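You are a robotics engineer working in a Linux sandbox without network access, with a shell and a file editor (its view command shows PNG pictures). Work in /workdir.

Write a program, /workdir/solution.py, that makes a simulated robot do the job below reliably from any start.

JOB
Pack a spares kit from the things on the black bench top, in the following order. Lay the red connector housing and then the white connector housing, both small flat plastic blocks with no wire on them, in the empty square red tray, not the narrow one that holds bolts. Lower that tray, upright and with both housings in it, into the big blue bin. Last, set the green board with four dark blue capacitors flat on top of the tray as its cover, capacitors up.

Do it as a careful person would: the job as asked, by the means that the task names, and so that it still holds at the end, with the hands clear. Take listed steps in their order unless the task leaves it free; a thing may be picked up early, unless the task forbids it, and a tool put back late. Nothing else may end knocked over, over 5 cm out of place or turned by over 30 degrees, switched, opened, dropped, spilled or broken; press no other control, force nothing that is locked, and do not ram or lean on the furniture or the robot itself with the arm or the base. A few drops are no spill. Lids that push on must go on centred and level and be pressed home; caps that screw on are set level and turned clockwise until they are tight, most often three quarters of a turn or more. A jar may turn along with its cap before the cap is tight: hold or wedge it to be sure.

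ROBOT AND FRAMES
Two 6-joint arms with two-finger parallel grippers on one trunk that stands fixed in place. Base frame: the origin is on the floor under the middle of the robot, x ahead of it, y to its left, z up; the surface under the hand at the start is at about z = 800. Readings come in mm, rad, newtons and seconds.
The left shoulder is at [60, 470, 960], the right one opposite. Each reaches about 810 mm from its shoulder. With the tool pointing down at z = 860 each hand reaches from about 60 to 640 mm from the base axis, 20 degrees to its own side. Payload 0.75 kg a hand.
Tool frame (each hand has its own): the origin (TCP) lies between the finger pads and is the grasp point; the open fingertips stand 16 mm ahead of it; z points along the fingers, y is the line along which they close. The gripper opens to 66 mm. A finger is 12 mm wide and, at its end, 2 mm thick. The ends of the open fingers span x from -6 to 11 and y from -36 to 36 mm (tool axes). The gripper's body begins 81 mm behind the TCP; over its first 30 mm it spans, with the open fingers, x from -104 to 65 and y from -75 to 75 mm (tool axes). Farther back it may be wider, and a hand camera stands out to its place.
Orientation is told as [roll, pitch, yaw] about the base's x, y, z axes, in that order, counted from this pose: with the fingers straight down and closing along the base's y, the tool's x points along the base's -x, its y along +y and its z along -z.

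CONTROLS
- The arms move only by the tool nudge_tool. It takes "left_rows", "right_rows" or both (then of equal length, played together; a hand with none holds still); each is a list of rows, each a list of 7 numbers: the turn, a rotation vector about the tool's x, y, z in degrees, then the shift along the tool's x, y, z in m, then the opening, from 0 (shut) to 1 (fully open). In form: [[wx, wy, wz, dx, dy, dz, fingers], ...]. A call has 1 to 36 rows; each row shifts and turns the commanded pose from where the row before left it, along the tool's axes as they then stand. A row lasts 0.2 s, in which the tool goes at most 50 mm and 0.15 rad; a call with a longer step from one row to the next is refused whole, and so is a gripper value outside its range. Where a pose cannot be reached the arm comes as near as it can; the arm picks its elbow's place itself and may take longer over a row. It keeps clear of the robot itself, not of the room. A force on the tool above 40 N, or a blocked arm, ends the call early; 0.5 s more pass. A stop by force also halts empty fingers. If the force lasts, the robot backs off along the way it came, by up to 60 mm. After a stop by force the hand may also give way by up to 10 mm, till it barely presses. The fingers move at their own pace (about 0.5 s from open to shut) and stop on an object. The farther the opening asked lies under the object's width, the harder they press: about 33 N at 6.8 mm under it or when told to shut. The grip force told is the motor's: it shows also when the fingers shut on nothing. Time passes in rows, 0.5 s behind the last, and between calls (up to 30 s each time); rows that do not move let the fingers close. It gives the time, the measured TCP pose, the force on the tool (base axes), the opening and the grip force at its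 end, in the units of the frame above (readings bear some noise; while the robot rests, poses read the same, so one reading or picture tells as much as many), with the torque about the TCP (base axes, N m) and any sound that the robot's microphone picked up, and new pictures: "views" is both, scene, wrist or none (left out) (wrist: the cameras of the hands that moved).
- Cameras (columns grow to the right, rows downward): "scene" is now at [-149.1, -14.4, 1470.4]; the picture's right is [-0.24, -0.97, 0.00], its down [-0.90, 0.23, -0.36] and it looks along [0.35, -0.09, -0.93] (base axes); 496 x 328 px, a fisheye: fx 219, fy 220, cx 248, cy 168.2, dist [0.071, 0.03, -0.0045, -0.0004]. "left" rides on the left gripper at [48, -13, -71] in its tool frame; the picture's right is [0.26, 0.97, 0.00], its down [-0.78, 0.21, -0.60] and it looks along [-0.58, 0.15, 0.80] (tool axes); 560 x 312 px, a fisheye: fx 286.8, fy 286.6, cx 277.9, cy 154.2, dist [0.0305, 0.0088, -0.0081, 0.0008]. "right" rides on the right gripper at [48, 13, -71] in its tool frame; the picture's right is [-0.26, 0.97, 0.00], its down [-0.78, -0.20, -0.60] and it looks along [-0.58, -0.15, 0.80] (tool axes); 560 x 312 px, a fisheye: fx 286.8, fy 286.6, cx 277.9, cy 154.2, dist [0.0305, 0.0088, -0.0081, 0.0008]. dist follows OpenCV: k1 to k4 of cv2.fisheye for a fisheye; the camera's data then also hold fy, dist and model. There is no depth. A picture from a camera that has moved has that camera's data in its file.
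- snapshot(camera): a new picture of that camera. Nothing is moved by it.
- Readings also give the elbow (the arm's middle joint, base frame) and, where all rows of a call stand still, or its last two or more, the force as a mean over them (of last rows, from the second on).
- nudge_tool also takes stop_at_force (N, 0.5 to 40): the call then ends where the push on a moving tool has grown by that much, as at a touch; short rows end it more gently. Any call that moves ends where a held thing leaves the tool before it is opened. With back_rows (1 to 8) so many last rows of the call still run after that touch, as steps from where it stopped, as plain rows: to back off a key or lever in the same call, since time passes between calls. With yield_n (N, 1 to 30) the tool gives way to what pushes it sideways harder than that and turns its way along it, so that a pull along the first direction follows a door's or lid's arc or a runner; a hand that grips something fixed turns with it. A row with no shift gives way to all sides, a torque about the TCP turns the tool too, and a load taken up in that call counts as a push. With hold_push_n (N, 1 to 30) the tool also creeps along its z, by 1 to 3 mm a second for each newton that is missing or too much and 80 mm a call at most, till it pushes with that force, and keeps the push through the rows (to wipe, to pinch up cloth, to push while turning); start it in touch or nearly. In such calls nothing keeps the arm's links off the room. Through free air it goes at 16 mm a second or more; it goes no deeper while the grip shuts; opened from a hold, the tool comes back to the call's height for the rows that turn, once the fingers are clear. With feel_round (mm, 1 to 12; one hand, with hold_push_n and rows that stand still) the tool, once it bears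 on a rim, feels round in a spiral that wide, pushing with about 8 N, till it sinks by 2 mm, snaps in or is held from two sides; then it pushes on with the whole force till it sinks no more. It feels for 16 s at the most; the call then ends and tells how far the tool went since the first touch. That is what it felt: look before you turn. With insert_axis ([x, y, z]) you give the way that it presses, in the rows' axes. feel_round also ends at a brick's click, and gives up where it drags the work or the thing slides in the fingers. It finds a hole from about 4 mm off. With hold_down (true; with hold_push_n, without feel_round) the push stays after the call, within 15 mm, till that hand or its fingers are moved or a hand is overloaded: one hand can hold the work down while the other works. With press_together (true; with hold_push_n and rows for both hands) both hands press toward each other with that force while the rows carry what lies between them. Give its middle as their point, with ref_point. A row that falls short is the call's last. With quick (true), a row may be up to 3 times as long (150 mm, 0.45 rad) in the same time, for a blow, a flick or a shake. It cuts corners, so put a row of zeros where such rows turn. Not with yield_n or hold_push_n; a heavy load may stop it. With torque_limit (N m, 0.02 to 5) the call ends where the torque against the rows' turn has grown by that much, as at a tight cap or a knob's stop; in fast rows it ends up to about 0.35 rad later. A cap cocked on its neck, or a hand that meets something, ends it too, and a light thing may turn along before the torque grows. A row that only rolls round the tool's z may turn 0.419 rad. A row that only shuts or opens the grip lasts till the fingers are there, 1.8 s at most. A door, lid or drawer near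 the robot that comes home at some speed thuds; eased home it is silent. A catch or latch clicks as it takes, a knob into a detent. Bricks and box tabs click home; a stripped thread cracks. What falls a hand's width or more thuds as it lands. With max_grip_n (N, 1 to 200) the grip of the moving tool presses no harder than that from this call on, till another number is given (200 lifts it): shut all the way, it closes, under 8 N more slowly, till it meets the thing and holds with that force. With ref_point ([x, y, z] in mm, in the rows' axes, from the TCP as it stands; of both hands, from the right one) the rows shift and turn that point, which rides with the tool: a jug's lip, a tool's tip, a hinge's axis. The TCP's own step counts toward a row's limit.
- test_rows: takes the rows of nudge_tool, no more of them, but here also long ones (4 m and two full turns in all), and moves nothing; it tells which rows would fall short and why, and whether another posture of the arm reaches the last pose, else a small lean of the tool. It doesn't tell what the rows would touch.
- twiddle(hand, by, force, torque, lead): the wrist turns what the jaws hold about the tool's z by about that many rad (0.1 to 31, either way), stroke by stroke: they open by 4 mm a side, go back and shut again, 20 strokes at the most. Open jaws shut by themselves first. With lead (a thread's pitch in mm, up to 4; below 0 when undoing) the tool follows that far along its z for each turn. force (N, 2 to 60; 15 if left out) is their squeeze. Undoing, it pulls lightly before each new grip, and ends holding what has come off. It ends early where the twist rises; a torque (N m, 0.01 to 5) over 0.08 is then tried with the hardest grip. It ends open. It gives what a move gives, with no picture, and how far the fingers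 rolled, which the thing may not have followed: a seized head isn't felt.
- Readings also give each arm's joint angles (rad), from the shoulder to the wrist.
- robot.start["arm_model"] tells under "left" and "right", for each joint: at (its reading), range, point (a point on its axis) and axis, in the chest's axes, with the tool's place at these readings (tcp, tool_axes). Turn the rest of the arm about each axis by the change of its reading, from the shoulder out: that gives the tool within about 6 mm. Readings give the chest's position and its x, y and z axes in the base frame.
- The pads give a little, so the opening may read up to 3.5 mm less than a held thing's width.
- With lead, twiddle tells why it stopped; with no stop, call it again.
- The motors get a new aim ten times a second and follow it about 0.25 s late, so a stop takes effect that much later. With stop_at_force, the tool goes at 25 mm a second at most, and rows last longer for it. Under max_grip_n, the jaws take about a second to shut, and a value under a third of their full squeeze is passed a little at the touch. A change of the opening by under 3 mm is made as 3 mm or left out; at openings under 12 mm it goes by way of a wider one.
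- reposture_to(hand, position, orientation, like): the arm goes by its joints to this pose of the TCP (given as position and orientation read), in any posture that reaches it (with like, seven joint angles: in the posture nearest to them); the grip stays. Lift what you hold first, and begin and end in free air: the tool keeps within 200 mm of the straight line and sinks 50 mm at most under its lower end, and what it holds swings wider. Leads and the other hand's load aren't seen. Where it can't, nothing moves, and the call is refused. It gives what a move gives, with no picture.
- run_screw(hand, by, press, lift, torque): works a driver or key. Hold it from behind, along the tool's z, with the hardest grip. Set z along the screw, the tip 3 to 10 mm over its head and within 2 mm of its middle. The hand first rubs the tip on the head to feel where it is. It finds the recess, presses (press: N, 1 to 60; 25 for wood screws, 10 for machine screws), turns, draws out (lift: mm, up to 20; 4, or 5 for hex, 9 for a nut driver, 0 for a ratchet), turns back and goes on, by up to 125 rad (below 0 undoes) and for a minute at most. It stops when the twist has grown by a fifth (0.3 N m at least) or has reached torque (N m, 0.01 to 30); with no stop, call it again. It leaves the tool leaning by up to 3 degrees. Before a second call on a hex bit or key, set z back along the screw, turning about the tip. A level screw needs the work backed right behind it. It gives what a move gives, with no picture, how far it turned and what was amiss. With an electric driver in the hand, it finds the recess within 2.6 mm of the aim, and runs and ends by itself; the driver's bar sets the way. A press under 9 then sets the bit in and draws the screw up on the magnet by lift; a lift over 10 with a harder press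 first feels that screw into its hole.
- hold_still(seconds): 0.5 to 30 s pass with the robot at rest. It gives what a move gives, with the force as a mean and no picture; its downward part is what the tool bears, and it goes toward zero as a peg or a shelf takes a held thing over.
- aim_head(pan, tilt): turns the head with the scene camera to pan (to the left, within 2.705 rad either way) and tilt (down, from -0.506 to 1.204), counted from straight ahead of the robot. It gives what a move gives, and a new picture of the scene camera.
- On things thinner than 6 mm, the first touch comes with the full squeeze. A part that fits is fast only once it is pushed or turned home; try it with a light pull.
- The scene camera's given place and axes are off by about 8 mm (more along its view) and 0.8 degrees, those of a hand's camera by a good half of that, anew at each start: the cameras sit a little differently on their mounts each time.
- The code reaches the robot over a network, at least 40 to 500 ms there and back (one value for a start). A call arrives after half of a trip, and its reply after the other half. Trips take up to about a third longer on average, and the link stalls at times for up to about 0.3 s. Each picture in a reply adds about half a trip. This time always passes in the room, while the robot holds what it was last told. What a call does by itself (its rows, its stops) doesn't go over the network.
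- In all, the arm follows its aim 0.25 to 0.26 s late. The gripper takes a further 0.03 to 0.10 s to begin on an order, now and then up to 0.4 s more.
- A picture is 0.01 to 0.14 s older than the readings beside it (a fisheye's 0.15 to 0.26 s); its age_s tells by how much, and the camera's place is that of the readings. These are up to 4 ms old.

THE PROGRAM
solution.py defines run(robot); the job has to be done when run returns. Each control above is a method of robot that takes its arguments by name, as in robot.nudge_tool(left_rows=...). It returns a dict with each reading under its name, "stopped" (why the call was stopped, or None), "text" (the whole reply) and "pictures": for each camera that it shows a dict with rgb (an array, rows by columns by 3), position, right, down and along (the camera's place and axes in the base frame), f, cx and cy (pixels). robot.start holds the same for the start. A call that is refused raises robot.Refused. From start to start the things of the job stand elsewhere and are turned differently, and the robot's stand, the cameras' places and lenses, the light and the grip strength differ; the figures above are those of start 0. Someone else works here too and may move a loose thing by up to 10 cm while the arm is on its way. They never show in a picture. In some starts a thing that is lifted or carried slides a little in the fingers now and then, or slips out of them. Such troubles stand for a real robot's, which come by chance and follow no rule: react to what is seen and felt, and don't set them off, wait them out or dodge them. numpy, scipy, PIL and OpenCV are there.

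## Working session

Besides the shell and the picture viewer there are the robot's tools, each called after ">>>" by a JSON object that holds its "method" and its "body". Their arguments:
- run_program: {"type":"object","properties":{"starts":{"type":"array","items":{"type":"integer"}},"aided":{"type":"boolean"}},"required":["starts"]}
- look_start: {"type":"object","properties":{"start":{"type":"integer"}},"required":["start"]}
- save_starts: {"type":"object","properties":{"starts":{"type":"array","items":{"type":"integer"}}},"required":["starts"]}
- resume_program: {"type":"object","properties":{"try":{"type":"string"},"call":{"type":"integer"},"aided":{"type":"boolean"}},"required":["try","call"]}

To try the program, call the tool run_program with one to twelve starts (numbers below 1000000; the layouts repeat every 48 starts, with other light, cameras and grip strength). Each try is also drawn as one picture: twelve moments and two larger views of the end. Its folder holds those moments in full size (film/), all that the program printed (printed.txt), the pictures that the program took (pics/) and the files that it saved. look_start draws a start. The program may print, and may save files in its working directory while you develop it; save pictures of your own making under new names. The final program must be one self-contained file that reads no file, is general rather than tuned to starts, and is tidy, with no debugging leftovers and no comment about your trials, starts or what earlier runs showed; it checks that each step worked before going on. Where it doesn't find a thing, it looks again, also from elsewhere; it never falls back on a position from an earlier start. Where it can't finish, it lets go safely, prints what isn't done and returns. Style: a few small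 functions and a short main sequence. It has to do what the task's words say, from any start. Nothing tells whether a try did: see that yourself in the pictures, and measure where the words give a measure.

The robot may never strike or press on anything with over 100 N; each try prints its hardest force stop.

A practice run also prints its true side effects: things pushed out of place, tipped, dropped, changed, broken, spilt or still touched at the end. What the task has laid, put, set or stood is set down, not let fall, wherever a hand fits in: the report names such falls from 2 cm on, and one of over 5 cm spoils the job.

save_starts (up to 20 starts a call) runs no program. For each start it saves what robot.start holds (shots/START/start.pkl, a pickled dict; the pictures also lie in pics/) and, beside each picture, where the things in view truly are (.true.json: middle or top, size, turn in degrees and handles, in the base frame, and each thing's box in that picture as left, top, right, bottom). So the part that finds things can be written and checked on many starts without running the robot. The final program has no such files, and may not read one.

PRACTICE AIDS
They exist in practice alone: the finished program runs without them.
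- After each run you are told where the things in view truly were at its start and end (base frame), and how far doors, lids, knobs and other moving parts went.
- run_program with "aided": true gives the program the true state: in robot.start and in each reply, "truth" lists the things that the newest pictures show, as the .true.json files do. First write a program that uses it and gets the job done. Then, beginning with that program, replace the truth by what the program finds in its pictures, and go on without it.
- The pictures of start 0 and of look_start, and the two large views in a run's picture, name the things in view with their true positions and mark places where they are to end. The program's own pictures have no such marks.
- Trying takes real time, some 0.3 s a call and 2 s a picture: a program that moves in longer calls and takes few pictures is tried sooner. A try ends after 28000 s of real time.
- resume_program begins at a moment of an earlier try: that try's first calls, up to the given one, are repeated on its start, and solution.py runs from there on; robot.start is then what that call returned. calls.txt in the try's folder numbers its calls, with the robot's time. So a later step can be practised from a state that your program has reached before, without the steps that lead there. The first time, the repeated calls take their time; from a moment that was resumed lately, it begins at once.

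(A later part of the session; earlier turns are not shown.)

>>> {"method": "run_program", "body": {"starts": [7,8,9,10,11,13,14,15,16,17,18,19], "aided": true}}

```text
start 7: the program ran to its end; ended at 249 s after 166 calls; force stops 0; side effects: none; picture: runs/014_start7/film.png
truly, at the start (base frame, mm): connector housing middle [370.0, -101.0, 804.0], turned 66.0 degrees; red connector tray top [478.0, -81.0, 803.0], turned 169.0 degrees; connector housing middle [311.0, -71.0, 804.0], turned 6.0 degrees; red connector tray middle [478.0, -81.0, 811.0], turned 169.0 degrees; blue rework bin middle [377.0, -357.0, 840.0], turned -66.0 degrees; capacitor board middle [432.0, 81.0, 825.0], turned 6.0 degrees; first spare panel lamp wire connector middle [310.0, -688.0, 1009.0], turned -117.0 degrees; first spare panel lamp twisted wires middle [307.0, -722.0, 1002.0]; first spare panel arc force wire connector middle [328.0, -735.0, 1054.0], turned -136.0 degrees; first spare panel arc force twisted wires middle [315.0, -749.0, 1018.0]; first spare panel current twisted wires middle [281.0, -766.0, 1015.0]
truly, at the end (base frame, mm): red connector tray top [343.0, -371.0, 807.0], turned 23.0 degrees; red connector tray middle [343.0, -371.0, 815.0], turned 23.0 degrees; blue rework bin middle [377.0, -357.0, 840.0], turned -66.0 degrees; capacitor board middle [343.0, -371.0, 851.0], turned -159.0 degrees; first spare panel arc force wire connector middle [328.0, -735.0, 1054.0], turned -136.0 degrees; first spare panel arc force twisted wires middle [315.0, -749.0, 1018.0]; first spare panel current twisted wires middle [281.0, -766.0, 1015.0]; bare chassis fan rotor middle [484.0, -726.0, 923.0], turned to -0.0 degrees (shut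 0.0, open 360.0); front panel middle [280.0, -762.0, 905.0], turned -90.0 degrees; bare chassis breaker toggle middle [485.0, -701.0, 838.0], turned to -25.0 degrees (shut -25.0, open 25.0); first spare panel meter twisted wires middle [340.0, -810.0, 1044.0]; hand brush middle [310.0, 820.0, 839.0], turned -86.0 degrees
truly, parts that move: bare chassis fan rotor turns from 0 (shut) to 360 (open) degrees: -0 at the start, -0 to -0 on the way, -0 at the end; bare chassis breaker toggle turns from -25 (shut) to 25 (open) degrees: -25 at the start, -25 to -25 on the way, -25 at the end; driver bit slides from 0 (shut) to 3 (open) mm: 0 at the start, 0 to 0 on the way, 0 at the end; current knob turns from -135 (shut) to 135 (open) degrees: 0 at the start, 0 to 0 on the way, 0 at the end; right pallet stop turns from 0 (shut) to 175 (open) degrees: -0 at the start, -0 to -0 on the way, -0 at the end; coupler sleeve slides from 0 (shut) to 4 (open) mm: -0 at the start, -0 to -0 on the way, -0 at the end

start 8: the program ran to its end; ended at 418 s after 233 calls; force stops 0; side effects: none; picture: runs/014_start8/film.png
truly, at the start (base frame, mm): connector housing middle [311.0, 35.0, 804.0], turned 116.0 degrees; red connector tray top [462.0, 114.0, 803.0], turned -132.0 degrees; connector housing middle [309.0, -101.0, 804.0], turned 152.0 degrees; red connector tray middle [462.0, 114.0, 811.0], turned -132.0 degrees; blue rework bin middle [392.0, -398.0, 840.0], turned 67.0 degrees; capacitor board middle [249.0, 162.0, 825.0], turned 77.0 degrees; brass nut middle [540.0, 230.0, 807.0], turned -80.0 degrees; hex bolt middle [545.0, 245.0, 808.0], turned -109.0 degrees; hex bolt middle [560.0, 225.0, 808.0], turned -74.0 degrees; red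 bolt tray middle [569.0, 238.0, 811.0], turned -91.0 degrees; brass nut middle [569.0, 253.0, 807.0], turned 172.0 degrees; hex bolt middle [580.0, 246.0, 808.0], turned 155.0 degrees; hex bolt middle [595.0, 235.0, 808.0], turned 149.0 degrees
truly, at the end (base frame, mm): red connector tray middle [361.0, -387.0, 815.0], turned 155.0 degrees; blue rework bin middle [392.0, -398.0, 840.0], turned 67.0 degrees; capacitor board middle [364.0, -389.0, 851.0], turned -24.0 degrees; first spare panel lamp wire connector middle [260.0, -688.0, 1009.0], turned -117.0 degrees; first spare panel lamp twisted wires middle [257.0, -722.0, 1002.0]; first spare panel arc force wire connector middle [278.0, -735.0, 1054.0], turned -136.0 degrees; first spare panel arc force twisted wires middle [265.0, -749.0, 1018.0]; first spare panel current twisted wires middle [231.0, -766.0, 1015.0]; bare chassis fan rotor middle [434.0, -726.0, 923.0], turned to -0.0 degrees (shut 0.0, open 360.0); front panel middle [230.0, -762.0, 905.0], turned -90.0 degrees; hex bolt middle [545.0, 245.0, 808.0], turned -109.0 degrees; first spare panel meter twisted wires middle [290.0, -810.0, 1044.0]; red bolt tray middle [569.0, 238.0, 811.0], turned -91.0 degrees; hand brush middle [260.0, 820.0, 839.0], turned -86.0 degrees; spare black air screwdriver middle [634.0, 376.0, 821.0], turned 0.0 degrees
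truly, parts that move: bare chassis fan rotor turns from 0 (shut) to 360 (open) degrees: -0 at the start, -0 to -0 on the way, -0 at the end; bare chassis breaker toggle turns from -25 (shut) to 25 (open) degrees: -25 at the start, -25 to -25 on the way, -25 at the end; left pallet stop turns from 0 (shut) to 175 (open) degrees: -0 at the start, -0 to -0 on the way, -0 at the end; driver bit slides from 0 (shut) to 3 (open) mm: 0 at the start, 0 to 0 on the way, 0 at the end; driver direction switch turns from 0 (shut) to 90 (open) degrees: 0 at the start, 0 to 0 on the way, 0 at the end; right pallet stop turns from 0 (shut) to 175 (open) degrees: -0 at the start, -0 to -0 on the way, -0 at the end; coupler sleeve slides from 0 (shut) to 4 (open) mm: -0 at the start, -0 to -0 on the way, -0 at the end
195 Trying again: the board is not where it was.

start 9: the program ran to its end; ended at 510 s after 274 calls; force stops 0; side effects: none; picture: runs/014_start9/film.png
truly, at the start (base frame, mm): connector housing middle [309.0, 149.0, 804.0], turned 60.0 degrees; red connector tray top [484.0, -14.0, 803.0], turned 14.0 degrees; connector housing middle [336.0, -63.0, 804.0], turned 84.0 degrees; red connector tray middle [484.0, -14.0, 811.0], turned 14.0 degrees; blue rework bin middle [477.0, -284.0, 840.0], turned 60.0 degrees; capacitor board middle [417.0, 242.0, 825.0], turned -46.0 degrees; hex bolt middle [595.0, 245.0, 808.0], turned -109.0 degrees; hex bolt middle [610.0, 225.0, 808.0], turned -74.0 degrees
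truly, at the end (base frame, mm): connector housing middle [511.0, -319.0, 812.0], turned -104.0 degrees; red connector tray top [507.0, -302.0, 807.0], turned -29.0 degrees; connector housing middle [493.0, -294.0, 812.0], turned 61.0 degrees; red connector tray middle [507.0, -302.0, 815.0], turned -29.0 degrees; blue rework bin middle [477.0, -284.0, 840.0], turned 60.0 degrees; capacitor board middle [506.0, -298.0, 851.0], turned -27.0 degrees; first spare panel current twisted wires middle [281.0, -766.0, 1015.0]; front panel middle [280.0, -762.0, 905.0], turned -90.0 degrees; bare chassis fan rotor middle [484.0, -726.0, 923.0], turned to -0.0 degrees (shut 0.0, open 360.0); first spare panel meter twisted wires middle [340.0, -810.0, 1044.0]; hand brush middle [310.0, 820.0, 839.0], turned -86.0 degrees; brass nut middle [590.0, 230.0, 807.0], turned -80.0 degrees; hex bolt middle [595.0, 245.0, 808.0], turned -109.0 degrees
truly, parts that move: bare chassis fan rotor turns from 0 (shut) to 360 (open) degrees: -0 at the start, -0 to -0 on the way, -0 at the end; bare chassis breaker toggle turns from -25 (shut) to 25 (open) degrees: -25 at the start, -25 to -25 on the way, -25 at the end; right pallet stop turns from 0 (shut) to 175 (open) degrees: -0 at the start, -0 to -0 on the way, -0 at the end; driver bit slides from 0 (shut) to 3 (open) mm: 0 at the start, 0 to 0 on the way, 0 at the end; current knob turns from -135 (shut) to 135 (open) degrees: 0 at the start, 0 to 0 on the way, 0 at the end; driver direction switch turns from 0 (shut) to 90 (open) degrees: 0 at the start, 0 to 0 on the way, 0 at the end; breaker toggle turns from -25 (shut) to 25 (open) degrees: -25 at the start, -25 to -25 on the way, -25 at the end; coupler sleeve slides from 0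 (shut) to 4 (open) mm: -0 at the start, -0 to -0 on the way, -0 at the end
168 Trying again: the board is not where it was.
232 Trying again: the right arm stopped short: stopped in row 7 (right hand): the held thing left the tool; the commanded pose is now the measured one.

start 10: the program ran to its end; ended at 763 s after 423 calls; force stops 0; side effects: none; picture: runs/014_start10/film.png
truly, at the start (base frame, mm): connector housing middle [304.0, 68.0, 804.0], turned -152.0 degrees; red connector tray top [435.0, 41.0, 803.0], turned 68.0 degrees; connector housing middle [219.0, -98.0, 804.0], turned -18.0 degrees; red connector tray middle [435.0, 41.0, 811.0], turned 68.0 degrees; blue rework bin middle [472.0, -327.0, 840.0], turned -150.0 degrees; capacitor board middle [362.0, 358.0, 825.0], turned 72.0 degrees; brass nut middle [540.0, 280.0, 807.0], turned -80.0 degrees; hex bolt middle [560.0, 275.0, 808.0], turned -74.0 degrees; red bolt tray middle [569.0, 288.0, 811.0], turned -91.0 degrees
truly, at the end (base frame, mm): connector housing middle [442.0, 22.0, 808.0], turned 113.0 degrees; red connector tray top [435.0, 41.0, 803.0], turned 68.0 degrees; connector housing middle [219.0, -98.0, 804.0], turned -18.0 degrees; red connector tray middle [435.0, 41.0, 811.0], turned 68.0 degrees; blue rework bin middle [472.0, -327.0, 840.0], turned -150.0 degrees; capacitor board middle [362.0, 358.0, 825.0], turned 72.0 degrees; first spare panel lamp wire connector middle [260.0, -638.0, 1009.0], turned -117.0 degrees; first spare panel lamp twisted wires middle [257.0, -672.0, 1002.0]; first spare panel arc force wire connector middle [278.0, -685.0, 1054.0], turned -136.0 degrees; first spare panel arc force twisted wires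 middle [265.0, -699.0, 1018.0]; first spare panel current twisted wires middle [231.0, -716.0, 1015.0]; bare chassis fan rotor middle [434.0, -676.0, 923.0], turned to -0.0 degrees (shut 0.0, open 360.0); front panel middle [230.0, -712.0, 905.0], turned -90.0 degrees; first spare panel meter twisted wires middle [290.0, -760.0, 1044.0]; brass nut middle [540.0, 280.0, 807.0], turned -80.0 degrees; hex bolt middle [545.0, 295.0, 808.0], turned -109.0 degrees
truly, parts that move: bare chassis fan rotor turns from 0 (shut) to 360 (open) degrees: -0 at the start, -0 to -0 on the way, -0 at the end; right pallet stop turns from 0 (shut) to 175 (open) degrees: -0 at the start, -0 to -0 on the way, -0 at the end; bare chassis breaker toggle turns from -25 (shut) to 25 (open) degrees: -25 at the start, -25 to -25 on the way, -25 at the end; driver bit slides from 0 (shut) to 3 (open) mm: 0 at the start, 0 to 0 on the way, 0 at the end; left pallet stop turns from 0 (shut) to 175 (open) degrees: -0 at the start, -0 to -0 on the way, -0 at the end
71 Trying again: the right arm stopped short: out of reach.
95 Trying again: the right arm stopped short: out of reach.
115 Trying again: the right arm stopped short: out of reach.
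139 Trying again: the right arm stopped short: out of reach.
159 Trying again: the right arm stopped short: out of reach.
183 Trying again: the right arm stopped short: out of reach.
203 Trying again: the right arm stopped short: out of reach.
223 Trying again: the right arm stopped short: out of reach.
243 Trying again: the right arm stopped short: out of reach.
263 Trying again: the right arm stopped short: out of reach.
283 Trying again: the right arm stopped short: out of reach.
307 Trying again: the right arm stopped short: out of reach.
331 Trying again: the right arm stopped short: out of reach.
351 Trying again: the right arm stopped short: out of reach.
371 Trying again: the right arm stopped short: out of reach.
395 Trying again: the right arm stopped short: out of reach.
419 Trying again: the right arm stopped short: out of reach.
423 Not done: the white housing is not in its place.
423 Not done: the tray is not in its place.
423 Not done: the board is not in its place.

start 11: the program ran to its end; ended at 717 s after 363 calls; force stops 0; side effects: none; picture: runs/014_start11/film.png
truly, at the start (base frame, mm): connector housing middle [277.0, 137.0, 804.0], turned 0.0 degrees; red connector tray top [466.0, 97.0, 803.0], turned 115.0 degrees; connector housing middle [248.0, 102.0, 804.0], turned -114.0 degrees; red connector tray middle [466.0, 97.0, 811.0], turned 115.0 degrees; blue rework bin middle [419.0, -182.0, 840.0], turned 82.0 degrees; capacitor board middle [340.0, 279.0, 825.0], turned 53.0 degrees; brass nut middle [540.0, 280.0, 807.0], turned -80.0 degrees; hex bolt middle [545.0, 295.0, 808.0], turned -109.0 degrees; hex bolt middle [560.0, 275.0, 808.0], turned -74.0 degrees; red bolt tray middle [569.0, 288.0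, 811.0], turned -91.0 degrees; brass nut middle [569.0, 303.0, 807.0], turned 172.0 degrees; hex bolt middle [580.0, 296.0, 808.0], turned 155.0 degrees; hex bolt middle [595.0, 285.0, 808.0], turned 149.0 degrees; sleeved lead connector middle [612.0, 139.0, 803.0], turned 162.0 degrees
truly, at the end (base frame, mm): connector housing middle [453.0, -158.0, 812.0], turned -94.0 degrees; red connector tray top [454.0, -173.0, 807.0], turned 83.0 degrees; connector housing middle [451.0, -187.0, 812.0], turned 174.0 degrees; red connector tray middle [454.0, -173.0, 815.0], turned 83.0 degrees; blue rework bin middle [419.0, -182.0, 840.0], turned 82.0 degrees; capacitor board middle [453.0, -176.0, 851.0], turned 84.0 degrees; first spare panel lamp wire connector middle [260.0, -638.0, 1009.0], turned -117.0 degrees; first spare panel lamp twisted wires middle [257.0, -672.0, 1002.0]; first spare panel arc force wire connector middle [277.0, -685.0, 1054.0], turned -136.0 degrees; first spare panel arc force twisted wires middle [265.0, -700.0, 1018.0]; first spare panel current twisted wires middle [231.0, -716.0, 1015.0]; bare chassis fan rotor middle [434.0, -676.0, 923.0], turned to -0.0 degrees (shut 0.0, open 360.0); front panel middle [230.0, -712.0, 905.0], turned -90.0 degrees; first spare panel meter twisted wires middle [290.0, -760.0, 1044.0]; bare chassis breaker toggle middle [435.0, -651.0, 838.0], turned to -25.0 degrees (shut -25.0, open 25.0); brass nut middle [540.0, 280.0, 807.0], turned -80.0 degrees
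truly, parts that move: left pallet stop turns from 0 (shut) to 175 (open) degrees: -0 at the start, -0 to -0 on the way, -0 at the end; driver bit slides from 0 (shut) to 3 (open) mm: 0 at the start, 0 to 0 on the way, 0 at the end; current knob turns from -135 (shut) to 135 (open) degrees: 0 at the start, 0 to 0 on the way, 0 at the end; right pallet stop turns from 0 (shut) to 175 (open) degrees: -0 at the start, -0 to -0 on the way, -0 at the end; bare chassis fan rotor turns from 0 (shut) to 360 (open) degrees: -0 at the start, -0 to -0 on the way, -0 at the end; bare chassis breaker toggle turns from -25 (shut) to 25 (open) degrees: -25 at the start, -25 to -25 on the way, -25 at the end; driver direction switch turns from 0 (shut) to 90 (open) degrees: 0 at the start, 0 to 0 on the way, 0 at the end; coupler sleeve slides from 0 (shut) to 4 (open) mm: -0 at the start, -0 to -0 on the way, -0 at the end
66 Trying again: no hand can move the white housing.
74 Trying again: no hand can move the white housing.
82 Trying again: no hand can move the white housing.
90 Trying again: no hand can move the white housing.
98 Trying again: no hand can move the white housing.
106 Trying again: no hand can move the white housing.
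114 Trying again: no hand can move the white housing.
122 Trying again: no hand can move the white housing.
130 Trying again: no hand can move the white housing.
286 Trying again: the board is not where it was.

start 13: the program ran to its end; ended at 334 s after 216 calls; force stops 0; side effects: none; picture: runs/014_start13/film.png
truly, at the start (base frame, mm): connector housing middle [347.0, -106.0, 804.0], turned -105.0 degrees; red connector tray top [445.0, -30.0, 803.0], turned -90.0 degrees; connector housing middle [432.0, -127.0, 804.0], turned -13.0 degrees; red connector tray middle [445.0, -30.0, 811.0], turned -90.0 degrees; blue rework bin middle [355.0, -306.0, 840.0], turned 174.0 degrees; capacitor board middle [465.0, 121.0, 825.0], turned -18.0 degrees; brass nut middle [540.0, 230.0, 807.0], turned -80.0 degrees; hex bolt middle [545.0, 245.0, 808.0], turned -109.0 degrees; hex bolt middle [560.0, 225.0, 808.0], turned -74.0 degrees; red bolt tray middle [569.0, 238.0, 811.0], turned -91.0 degrees; spade terminal middle [608.0, 162.0, 803.0], turned 134.0 degrees; brass nut middle [569.0, 253.0, 807.0], turned 172.0 degrees; hex bolt middle [580.0, 246.0, 808.0], turned 155.0 degrees; hex bolt middle [595.0, 235.0, 808.0], turned 149.0 degrees
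truly, at the end (base frame, mm): connector housing middle [335.0, -333.0, 812.0], turned -95.0 degrees; red connector tray top [348.0, -337.0, 807.0], turned 175.0 degrees; connector housing middle [365.0, -336.0, 812.0], turned -5.0 degrees; red connector tray middle [348.0, -337.0, 815.0], turned 175.0 degrees; blue rework bin middle [355.0, -306.0, 840.0], turned 174.0 degrees; capacitor board middle [347.0, -333.0, 851.0], turned -3.0 degrees; first spare panel lamp wire connector middle [260.0, -688.0, 1009.0], turned -117.0 degrees; first spare panel lamp twisted wires middle [257.0, -722.0, 1002.0]; first spare panel arc force wire connector middle [278.0, -735.0, 1054.0], turned -136.0 degrees; first spare panel arc force twisted wires middle [265.0, -749.0, 1018.0]; first spare panel current twisted wires middle [231.0, -766.0, 1015.0]; bare chassis fan rotor middle [434.0, -726.0, 923.0], turned to -0.0 degrees (shut 0.0, open 360.0); front panel middle [230.0, -762.0, 905.0], turned -90.0 degrees; bare chassis breaker toggle middle [435.0, -701.0, 838.0], turned to -25.0 degrees (shut -25.0, open 25.0); hex bolt middle [545.0, 245.0, 808.0], turned -109.0 degrees; brass nut middle [540.0, 230.0, 807.0], turned -80.0 degrees
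truly, parts that move: bare chassis fan rotor turns from 0 (shut) to 360 (open) degrees: -0 at the start, -0 to -0 on the way, -0 at the end; left pallet stop turns from 0 (shut) to 175 (open) degrees: -0 at the start, -0 to -0 on the way, -0 at the end; bare chassis breaker toggle turns from -25 (shut) to 25 (open) degrees: -25 at the start, -25 to -25 on the way, -25 at the end; driver bit slides from 0 (shut) to 3 (open) mm: 0 at the start, 0 to 0 on the way, 0 at the end; current knob turns from -135 (shut) to 135 (open) degrees: 0 at the start, 0 to 0 on the way, 0 at the end; right pallet stop turns from 0 (shut) to 175 (open) degrees: -0 at the start, -0 to -0 on the way, -0 at the end; driver direction switch turns from 0 (shut) to 90 (open) degrees: 0 at the start, 0 to 0 on the way, 0 at the end
171 Trying again: the right arm stopped short: stopped in row 7 (right hand): the held thing left the tool; the commanded pose is now the measured one.

start 14: the program ran to its end; ended at 327 s after 178 calls; force stops 0; side effects: none; picture: runs/014_start14/film.png
truly, at the start (base frame, mm): connector housing middle [261.0, 18.0, 804.0], turned -26.0 degrees; red connector tray top [438.0, 70.0, 803.0], turned 136.0 degrees; connector housing middle [304.0, 31.0, 804.0], turned -121.0 degrees; red connector tray middle [438.0, 70.0, 811.0], turned 136.0 degrees; blue rework bin middle [428.0, -192.0, 840.0], turned -5.0 degrees; capacitor board middle [400.0, 255.0, 825.0], turned -155.0 degrees; brass nut middle [540.0, 280.0, 807.0], turned -80.0 degrees; hex bolt middle [545.0, 295.0, 808.0], turned -109.0 degrees; hex bolt middle [560.0, 275.0, 808.0], turned -74.0 degrees; red bolt tray middle [569.0, 288.0, 811.0], turned -91.0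 degrees; brass nut middle [569.0, 303.0, 807.0], turned 172.0 degrees; hex bolt middle [580.0, 296.0, 808.0], turned 155.0 degrees; hex bolt middle [595.0, 285.0, 808.0], turned 149.0 degrees
truly, at the end (base frame, mm): connector housing middle [421.0, -145.0, 812.0], turned -6.0 degrees; red connector tray top [437.0, -147.0, 807.0], turned 175.0 degrees; connector housing middle [453.0, -149.0, 812.0], turned -96.0 degrees; red connector tray middle [437.0, -147.0, 815.0], turned 175.0 degrees; blue rework bin middle [428.0, -192.0, 840.0], turned -5.0 degrees; capacitor board middle [436.0, -143.0, 851.0], turned -4.0 degrees; first spare panel lamp wire connector middle [260.0, -638.0, 1009.0], turned -117.0 degrees; first spare panel lamp twisted wires middle [257.0, -672.0, 1002.0]; first spare panel arc force wire connector middle [277.0, -685.0, 1054.0], turned -136.0 degrees; first spare panel arc force twisted wires middle [265.0, -700.0, 1018.0]; first spare panel current twisted wires middle [231.0, -716.0, 1015.0]; bare chassis fan rotor middle [434.0, -676.0, 923.0], turned to -0.0 degrees (shut 0.0, open 360.0); front panel middle [230.0, -712.0, 905.0], turned -90.0 degrees; first spare panel meter twisted wires middle [290.0, -760.0, 1044.0]; brass nut middle [540.0, 280.0, 807.0], turned -80.0 degrees; hex bolt middle [545.0, 295.0, 808.0], turned -109.0 degrees
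truly, parts that move: bare chassis fan rotor turns from 0 (shut) to 360 (open) degrees: -0 at the start, -0 to -0 on the way, -0 at the end; driver bit slides from 0 (shut) to 3 (open) mm: 0 at the start, 0 to 0 on the way, 0 at the end; right pallet stop turns from 0 (shut) to 175 (open) degrees: -0 at the start, -0 to -0 on the way, -0 at the end; current knob turns from -135 (shut) to 135 (open) degrees: 0 at the start, 0 to 0 on the way, 0 at the end; bare chassis breaker toggle turns from -25 (shut) to 25 (open) degrees: -25 at the start, -25 to -25 on the way, -25 at the end; driver direction switch turns from 0 (shut) to 90 (open) degrees: 0 at the start, 0 to 0 on the way, 0 at the end; coupler sleeve slides from 0 (shut) to 4 (open) mm: -0 at the start, -0 to -0 on the way, -0 at the end; left pallet stop turns from 0 (shut) to 175 (open) degrees: -0 at the start, -0 to -0 on the way, -0 at the end

start 15: the program ran to its end; ended at 347 s after 232 calls; force stops 0; side effects: none; picture: runs/014_start15/film.png
truly, at the start (base frame, mm): connector housing middle [360.0, 32.0, 804.0], turned 143.0 degrees; red connector tray top [472.0, -85.0, 803.0], turned 143.0 degrees; connector housing middle [361.0, -141.0, 804.0], turned -124.0 degrees; red connector tray middle [472.0, -85.0, 811.0], turned 143.0 degrees; blue rework bin middle [351.0, -401.0, 840.0], turned 166.0 degrees; capacitor board middle [299.0, 124.0, 825.0], turned -10.0 degrees; brass nut middle [540.0, 230.0, 807.0], turned -80.0 degrees; sleeved lead connector middle [612.0, 89.0, 803.0], turned 162.0 degrees; first spare panel lamp wire connector middle [260.0, -688.0, 1009.0], turned -117.0 degrees; hex bolt middle [545.0, 245.0, 808.0], turned -109.0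 degrees; hex bolt middle [560.0, 225.0, 808.0], turned -74.0 degrees; spade terminal middle [608.0, 162.0, 803.0], turned 134.0 degrees; red bolt tray middle [569.0, 238.0, 811.0], turned -91.0 degrees
truly, at the end (base frame, mm): red connector tray middle [359.0, -372.0, 815.0], turned 164.0 degrees; blue rework bin middle [351.0, -401.0, 840.0], turned 166.0 degrees; capacitor board middle [359.0, -372.0, 851.0], turned -15.0 degrees; first spare panel lamp wire connector middle [260.0, -688.0, 1009.0], turned -117.0 degrees; first spare panel lamp twisted wires middle [257.0, -722.0, 1002.0]; first spare panel arc force wire connector middle [277.0, -735.0, 1054.0], turned -136.0 degrees; first spare panel arc force twisted wires middle [265.0, -750.0, 1018.0]; first spare panel current twisted wires middle [231.0, -766.0, 1015.0]; bare chassis fan rotor middle [434.0, -726.0, 923.0], turned to -0.0 degrees (shut 0.0, open 360.0); front panel middle [230.0, -762.0, 905.0], turned -90.0 degrees; hex bolt middle [545.0, 245.0, 808.0], turned -109.0 degrees; brass nut middle [540.0, 230.0, 807.0], turned -80.0 degrees; first spare panel meter twisted wires middle [290.0, -810.0, 1044.0]; brass nut middle [569.0, 253.0, 807.0], turned 172.0 degrees; hex bolt middle [560.0, 225.0, 808.0], turned -74.0 degrees; red bolt tray middle [569.0, 238.0, 811.0], turned -91.0 degrees
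truly, parts that move: bare chassis fan rotor turns from 0 (shut) to 360 (open) degrees: -0 at the start, -0 to -0 on the way, -0 at the end; bare chassis breaker toggle turns from -25 (shut) to 25 (open) degrees: -25 at the start, -25 to -25 on the way, -25 at the end; driver bit slides from 0 (shut) to 3 (open) mm: 0 at the start, 0 to 0 on the way, 0 at the end; current knob turns from -135 (shut) to 135 (open) degrees: 0 at the start, 0 to 0 on the way, 0 at the end; right pallet stop turns from 0 (shut) to 175 (open) degrees: -0 at the start, -0 to -0 on the way, -0 at the end; driver direction switch turns from 0 (shut) to 90 (open) degrees: 0 at the start, 0 to 0 on the way, 0 at the end
156 Trying again: 1.0015151515151515 is not a number from 0 to 1.

start 16: the program ran to its end; ended at 956 s after 449 calls; force stops 0; side effects: none; picture: runs/014_start16/film.png
truly, at the start (base frame, mm): connector housing middle [413.0, 171.0, 804.0], turned -40.0 degrees; red connector tray top [411.0, -29.0, 803.0], turned 15.0 degrees; connector housing middle [212.0, 65.0, 804.0], turned -110.0 degrees; red connector tray middle [411.0, -29.0, 811.0], turned 15.0 degrees; blue rework bin middle [412.0, -369.0, 840.0], turned 8.0 degrees; capacitor board middle [245.0, 204.0, 825.0], turned -1.0 degrees; bare chassis fan rotor middle [434.0, -676.0, 923.0], turned to -0.0 degrees (shut 0.0, open 360.0); first spare panel arc force twisted wires middle [265.0, -699.0, 1018.0]; bare chassis breaker toggle middle [435.0, -651.0, 838.0], turned to -25.0 degrees (shut -25.0, open 25.0); bare chassis middle [428.0, -810.0, 910.0], turned -90.0 degrees; front panel middle [230.0, -712.0, 905.0], turned -90.0 degrees; red air valve middle [586.0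, -800.0, 987.0], turned to -0.0 degrees (shut 0.0, open 90.0); brass nut middle [540.0, 280.0, 807.0], turned -80.0 degrees; hex bolt middle [545.0, 295.0, 808.0], turned -109.0 degrees; hex bolt middle [560.0, 275.0, 808.0], turned -74.0 degrees; sleeved lead connector middle [612.0, 140.0, 803.0], turned 162.0 degrees
truly, at the end (base frame, mm): connector housing middle [412.0, -14.0, 808.0], turned -76.0 degrees; red connector tray top [412.0, -30.0, 803.0], turned 14.0 degrees; connector housing middle [212.0, 65.0, 804.0], turned -110.0 degrees; red connector tray middle [412.0, -30.0, 811.0], turned 14.0 degrees; blue rework bin middle [412.0, -369.0, 840.0], turned 8.0 degrees; capacitor board middle [245.0, 204.0, 825.0], turned -1.0 degrees; first spare panel lamp wire connector middle [260.0, -638.0, 1009.0], turned -117.0 degrees; first spare panel lamp twisted wires middle [257.0, -672.0, 1002.0]; first spare panel arc force wire connector middle [278.0, -685.0, 1054.0], turned -136.0 degrees; first spare panel arc force twisted wires middle [265.0, -699.0, 1018.0]; first spare panel current twisted wires middle [231.0, -716.0, 1015.0]; bare chassis fan rotor middle [434.0, -676.0, 923.0], turned to -0.0 degrees (shut 0.0, open 360.0); front panel middle [230.0, -712.0, 905.0], turned -90.0 degrees; first spare panel meter twisted wires middle [290.0, -760.0, 1044.0]; brass nut middle [540.0, 280.0, 807.0], turned -80.0 degrees; hex bolt middle [545.0, 295.0, 808.0], turned -109.0 degrees
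truly, parts that move: bare chassis fan rotor turns from 0 (shut) to 360 (open) degrees: -0 at the start, -0 to -0 on the way, -0 at the end; bare chassis breaker toggle turns from -25 (shut) to 25 (open) degrees: -25 at the start, -25 to -25 on the way, -25 at the end; red air valve turns from 0 (shut) to 90 (open) degrees: -0 at the start, -0 to -0 on the way, -0 at the end; driver bit slides from 0 (shut) to 3 (open) mm: 0 at the start, 0 to 0 on the way, 0 at the end; left pallet stop turns from 0 (shut) to 175 (open) degrees: -0 at the start, -0 to -0 on the way, -0 at the end
77 Trying again: the right arm stopped short: out of reach.
100 Trying again: the right arm stopped short: out of reach.
123 Trying again: the right arm stopped short: out of reach.
146 Trying again: the right arm stopped short: out of reach.
169 Trying again: the right arm stopped short: out of reach.
192 Trying again: the right arm stopped short: out of reach.
215 Trying again: the right arm stopped short: out of reach.
238 Trying again: the right arm stopped short: out of reach.
261 Trying again: the right arm stopped short: out of reach.
284 Trying again: the right arm stopped short: out of reach.
307 Trying again: the right arm stopped short: out of reach.
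330 Trying again: the right arm stopped short: out of reach.
353 Trying again: the right arm stopped short: out of reach.
376 Trying again: the right arm stopped short: out of reach.
399 Trying again: the right arm stopped short: out of reach.
422 Trying again: the right arm stopped short: out of reach.
445 Trying again: the right arm stopped short: out of reach.
449 Not done: the white housing is not in its place.
449 Not done: the tray is not in its place.
449 Not done: the board is not in its place.

start 17: the program ran to its end; ended at 422 s after 260 calls; force stops 0; side effects: none; picture: runs/014_start17/film.png
truly, at the start (base frame, mm): connector housing middle [348.0, 100.0, 804.0], turned 119.0 degrees; red connector tray top [511.0, 39.0, 803.0], turned -83.0 degrees; connector housing middle [413.0, 19.0, 804.0], turned 143.0 degrees; red connector tray middle [511.0, 39.0, 811.0], turned -83.0 degrees; blue rework bin middle [433.0, -371.0, 840.0], turned -93.0 degrees; capacitor board middle [391.0, 245.0, 825.0], turned -74.0 degrees
truly, at the end (base frame, mm): red connector tray top [396.0, -369.0, 807.0], turned 86.0 degrees; red connector tray middle [396.0, -369.0, 815.0], turned 86.0 degrees; blue rework bin middle [433.0, -371.0, 840.0], turned -93.0 degrees; capacitor board middle [400.0, -371.0, 851.0], turned 84.0 degrees; first spare panel lamp wire connector middle [310.0, -688.0, 1009.0], turned -117.0 degrees; first spare panel lamp twisted wires middle [307.0, -722.0, 1002.0]; first spare panel arc force wire connector middle [328.0, -735.0, 1054.0], turned -136.0 degrees; first spare panel arc force twisted wires middle [315.0, -749.0, 1018.0]; first spare panel current twisted wires middle [281.0, -766.0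, 1015.0]; front panel middle [280.0, -762.0, 905.0], turned -90.0 degrees; bare chassis fan rotor middle [484.0, -726.0, 923.0], turned to -0.0 degrees (shut 0.0, open 360.0); first spare panel meter twisted wires middle [340.0, -810.0, 1044.0]; hand brush middle [310.0, 820.0, 839.0], turned -86.0 degrees
truly, parts that move: bare chassis fan rotor turns from 0 (shut) to 360 (open) degrees: -0 at the start, -0 to -0 on the way, -0 at the end; bare chassis breaker toggle turns from -25 (shut) to 25 (open) degrees: -25 at the start, -25 to -25 on the way, -25 at the end; driver bit slides from 0 (shut) to 3 (open) mm: 0 at the start, 0 to 0 on the way, 0 at the end; left pallet stop turns from 0 (shut) to 175 (open) degrees: -0 at the start, -0 to -0 on the way, -0 at the end; right pallet stop turns from 0 (shut) to 175 (open) degrees: -0 at the start, -0 to -0 on the way, -0 at the end; driver direction switch turns from 0 (shut) to 90 (open) degrees: 0 at the start, 0 to 0 on the way, 0 at the end; coupler sleeve slides from 0 (shut) to 4 (open) mm: -0 at the start, -0 to -0 on the way, -0 at the end
130 Trying again: the left arm stopped short: stopped in row 19 (left hand): the held thing left the tool; the commanded pose is now the measured one.
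156 Trying again: the board is not where it was.
216 Trying again: the right arm stopped short: stopped in row 7 (right hand): the held thing left the tool; the commanded pose is now the measured one.

start 18: the program ran to its end; ended at 354 s after 178 calls; force stops 0; side effects: none; picture: runs/014_start18/film.png
truly, at the start (base frame, mm): connector housing middle [428.0, 106.0, 804.0], turned -14.0 degrees; red connector tray top [456.0, -6.0, 803.0], turned 172.0 degrees; connector housing middle [230.0, -100.0, 804.0], turned 88.0 degrees; red connector tray middle [456.0, -6.0, 811.0], turned 172.0 degrees; blue rework bin middle [436.0, -201.0, 840.0], turned 82.0 degrees; capacitor board middle [267.0, 132.0, 825.0], turned 108.0 degrees; brass nut middle [540.0, 280.0, 807.0], turned -80.0 degrees; hex bolt middle [545.0, 295.0, 808.0], turned -109.0 degrees; hex bolt middle [560.0, 275.0, 808.0], turned -74.0 degrees; red bolt tray middle [569.0, 288.0, 811.0], turned -91.0 degrees
truly, at the end (base frame, mm): connector housing middle [492.0, -224.0, 812.0], turned -53.0 degrees; red connector tray top [481.0, -205.0, 807.0], turned 172.0 degrees; connector housing middle [474.0, -226.0, 812.0], turned 122.0 degrees; red connector tray middle [481.0, -205.0, 815.0], turned 172.0 degrees; blue rework bin middle [436.0, -201.0, 840.0], turned 82.0 degrees; capacitor board middle [467.0, -200.0, 851.0], turned -3.0 degrees; first spare panel lamp wire connector middle [260.0, -638.0, 1009.0], turned -117.0 degrees; first spare panel lamp twisted wires middle [257.0, -672.0, 1002.0]; first spare panel arc force wire connector middle [277.0, -685.0, 1054.0], turned -136.0 degrees; first spare panel arc force twisted wires middle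 [265.0, -700.0, 1018.0]; first spare panel current twisted wires middle [231.0, -716.0, 1015.0]; bare chassis fan rotor middle [434.0, -676.0, 923.0], turned to -0.0 degrees (shut 0.0, open 360.0); front panel middle [230.0, -712.0, 905.0], turned -90.0 degrees; first spare panel meter twisted wires middle [290.0, -760.0, 1044.0]; bare chassis breaker toggle middle [435.0, -651.0, 838.0], turned to -25.0 degrees (shut -25.0, open 25.0); brass nut middle [540.0, 280.0, 807.0], turned -80.0 degrees
truly, parts that move: bare chassis fan rotor turns from 0 (shut) to 360 (open) degrees: -0 at the start, -0 to -0 on the way, -0 at the end; bare chassis breaker toggle turns from -25 (shut) to 25 (open) degrees: -25 at the start, -25 to -25 on the way, -25 at the end; driver bit slides from 0 (shut) to 3 (open) mm: 0 at the start, 0 to 0 on the way, 0 at the end; right pallet stop turns from 0 (shut) to 175 (open) degrees: -0 at the start, -0 to -0 on the way, -0 at the end; current knob turns from -135 (shut) to 135 (open) degrees: 0 at the start, 0 to 0 on the way, 0 at the end; left pallet stop turns from 0 (shut) to 175 (open) degrees: -0 at the start, -0 to -0 on the way, -0 at the end; driver direction switch turns from 0 (shut) to 90 (open) degrees: 0 at the start, 0 to 0 on the way, 0 at the end; fan rotor turns from 0 (shut) to 360 (open) degrees: -0 at the start, -0 to -0 on the way, -0 at the end
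83 Trying again: the left arm stopped short: out of reach.
132 Trying again: the board is not where it was.

start 19: the program ran to its end; ended at 327 s after 181 calls; force stops 0; side effects: none; picture: runs/014_start19/film.png
truly, at the start (base frame, mm): connector housing middle [249.0, 114.0, 804.0], turned -156.0 degrees; red connector tray top [406.0, 27.0, 803.0], turned 19.0 degrees; connector housing middle [272.0, -45.0, 804.0], turned 110.0 degrees; red connector tray middle [406.0, 27.0, 811.0], turned 19.0 degrees; blue rework bin middle [348.0, -243.0, 840.0], turned 138.0 degrees; capacitor board middle [351.0, 293.0, 825.0], turned 152.0 degrees; brass nut middle [540.0, 280.0, 807.0], turned -80.0 degrees; hex bolt middle [545.0, 295.0, 808.0], turned -109.0 degrees; hex bolt middle [560.0, 275.0, 808.0], turned -74.0 degrees; red bolt tray middle [569.0, 288.0, 811.0], turned -91.0 degrees
truly, at the end (base frame, mm): connector housing middle [338.0, -260.0, 812.0], turned -40.0 degrees; red connector tray middle [326.0, -270.0, 815.0], turned -132.0 degrees; blue rework bin middle [348.0, -243.0, 840.0], turned 138.0 degrees; capacitor board middle [329.0, -272.0, 851.0], turned 49.0 degrees; first spare panel lamp wire connector middle [260.0, -638.0, 1009.0], turned -117.0 degrees; first spare panel lamp twisted wires middle [257.0, -672.0, 1002.0]; first spare panel arc force wire connector middle [278.0, -685.0, 1054.0], turned -136.0 degrees; first spare panel arc force twisted wires middle [265.0, -699.0, 1018.0]; first spare panel current twisted wires middle [231.0, -716.0, 1015.0]; bare chassis fan rotor middle [434.0, -676.0, 923.0], turned to -0.0 degrees (shut 0.0, open 360.0); front panel middle [230.0,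 -712.0, 905.0], turned -90.0 degrees; first spare panel meter twisted wires middle [290.0, -760.0, 1044.0]; bare chassis breaker toggle middle [435.0, -651.0, 838.0], turned to -25.0 degrees (shut -25.0, open 25.0); brass nut middle [540.0, 280.0, 807.0], turned -80.0 degrees; hex bolt middle [545.0, 295.0, 808.0], turned -109.0 degrees; brass nut middle [569.0, 303.0, 807.0], turned 172.0 degrees
truly, parts that move: bare chassis fan rotor turns from 0 (shut) to 360 (open) degrees: -0 at the start, -0 to -0 on the way, -0 at the end; bare chassis breaker toggle turns from -25 (shut) to 25 (open) degrees: -25 at the start, -25 to -25 on the way, -25 at the end; driver bit slides from 0 (shut) to 3 (open) mm: 0 at the start, 0 to 0 on the way, 0 at the end; right pallet stop turns from 0 (shut) to 175 (open) degrees: -0 at the start, -0 to -0 on the way, -0 at the end; driver direction switch turns from 0 (shut) to 90 (open) degrees: 0 at the start, 0 to 0 on the way, 0 at the end
```

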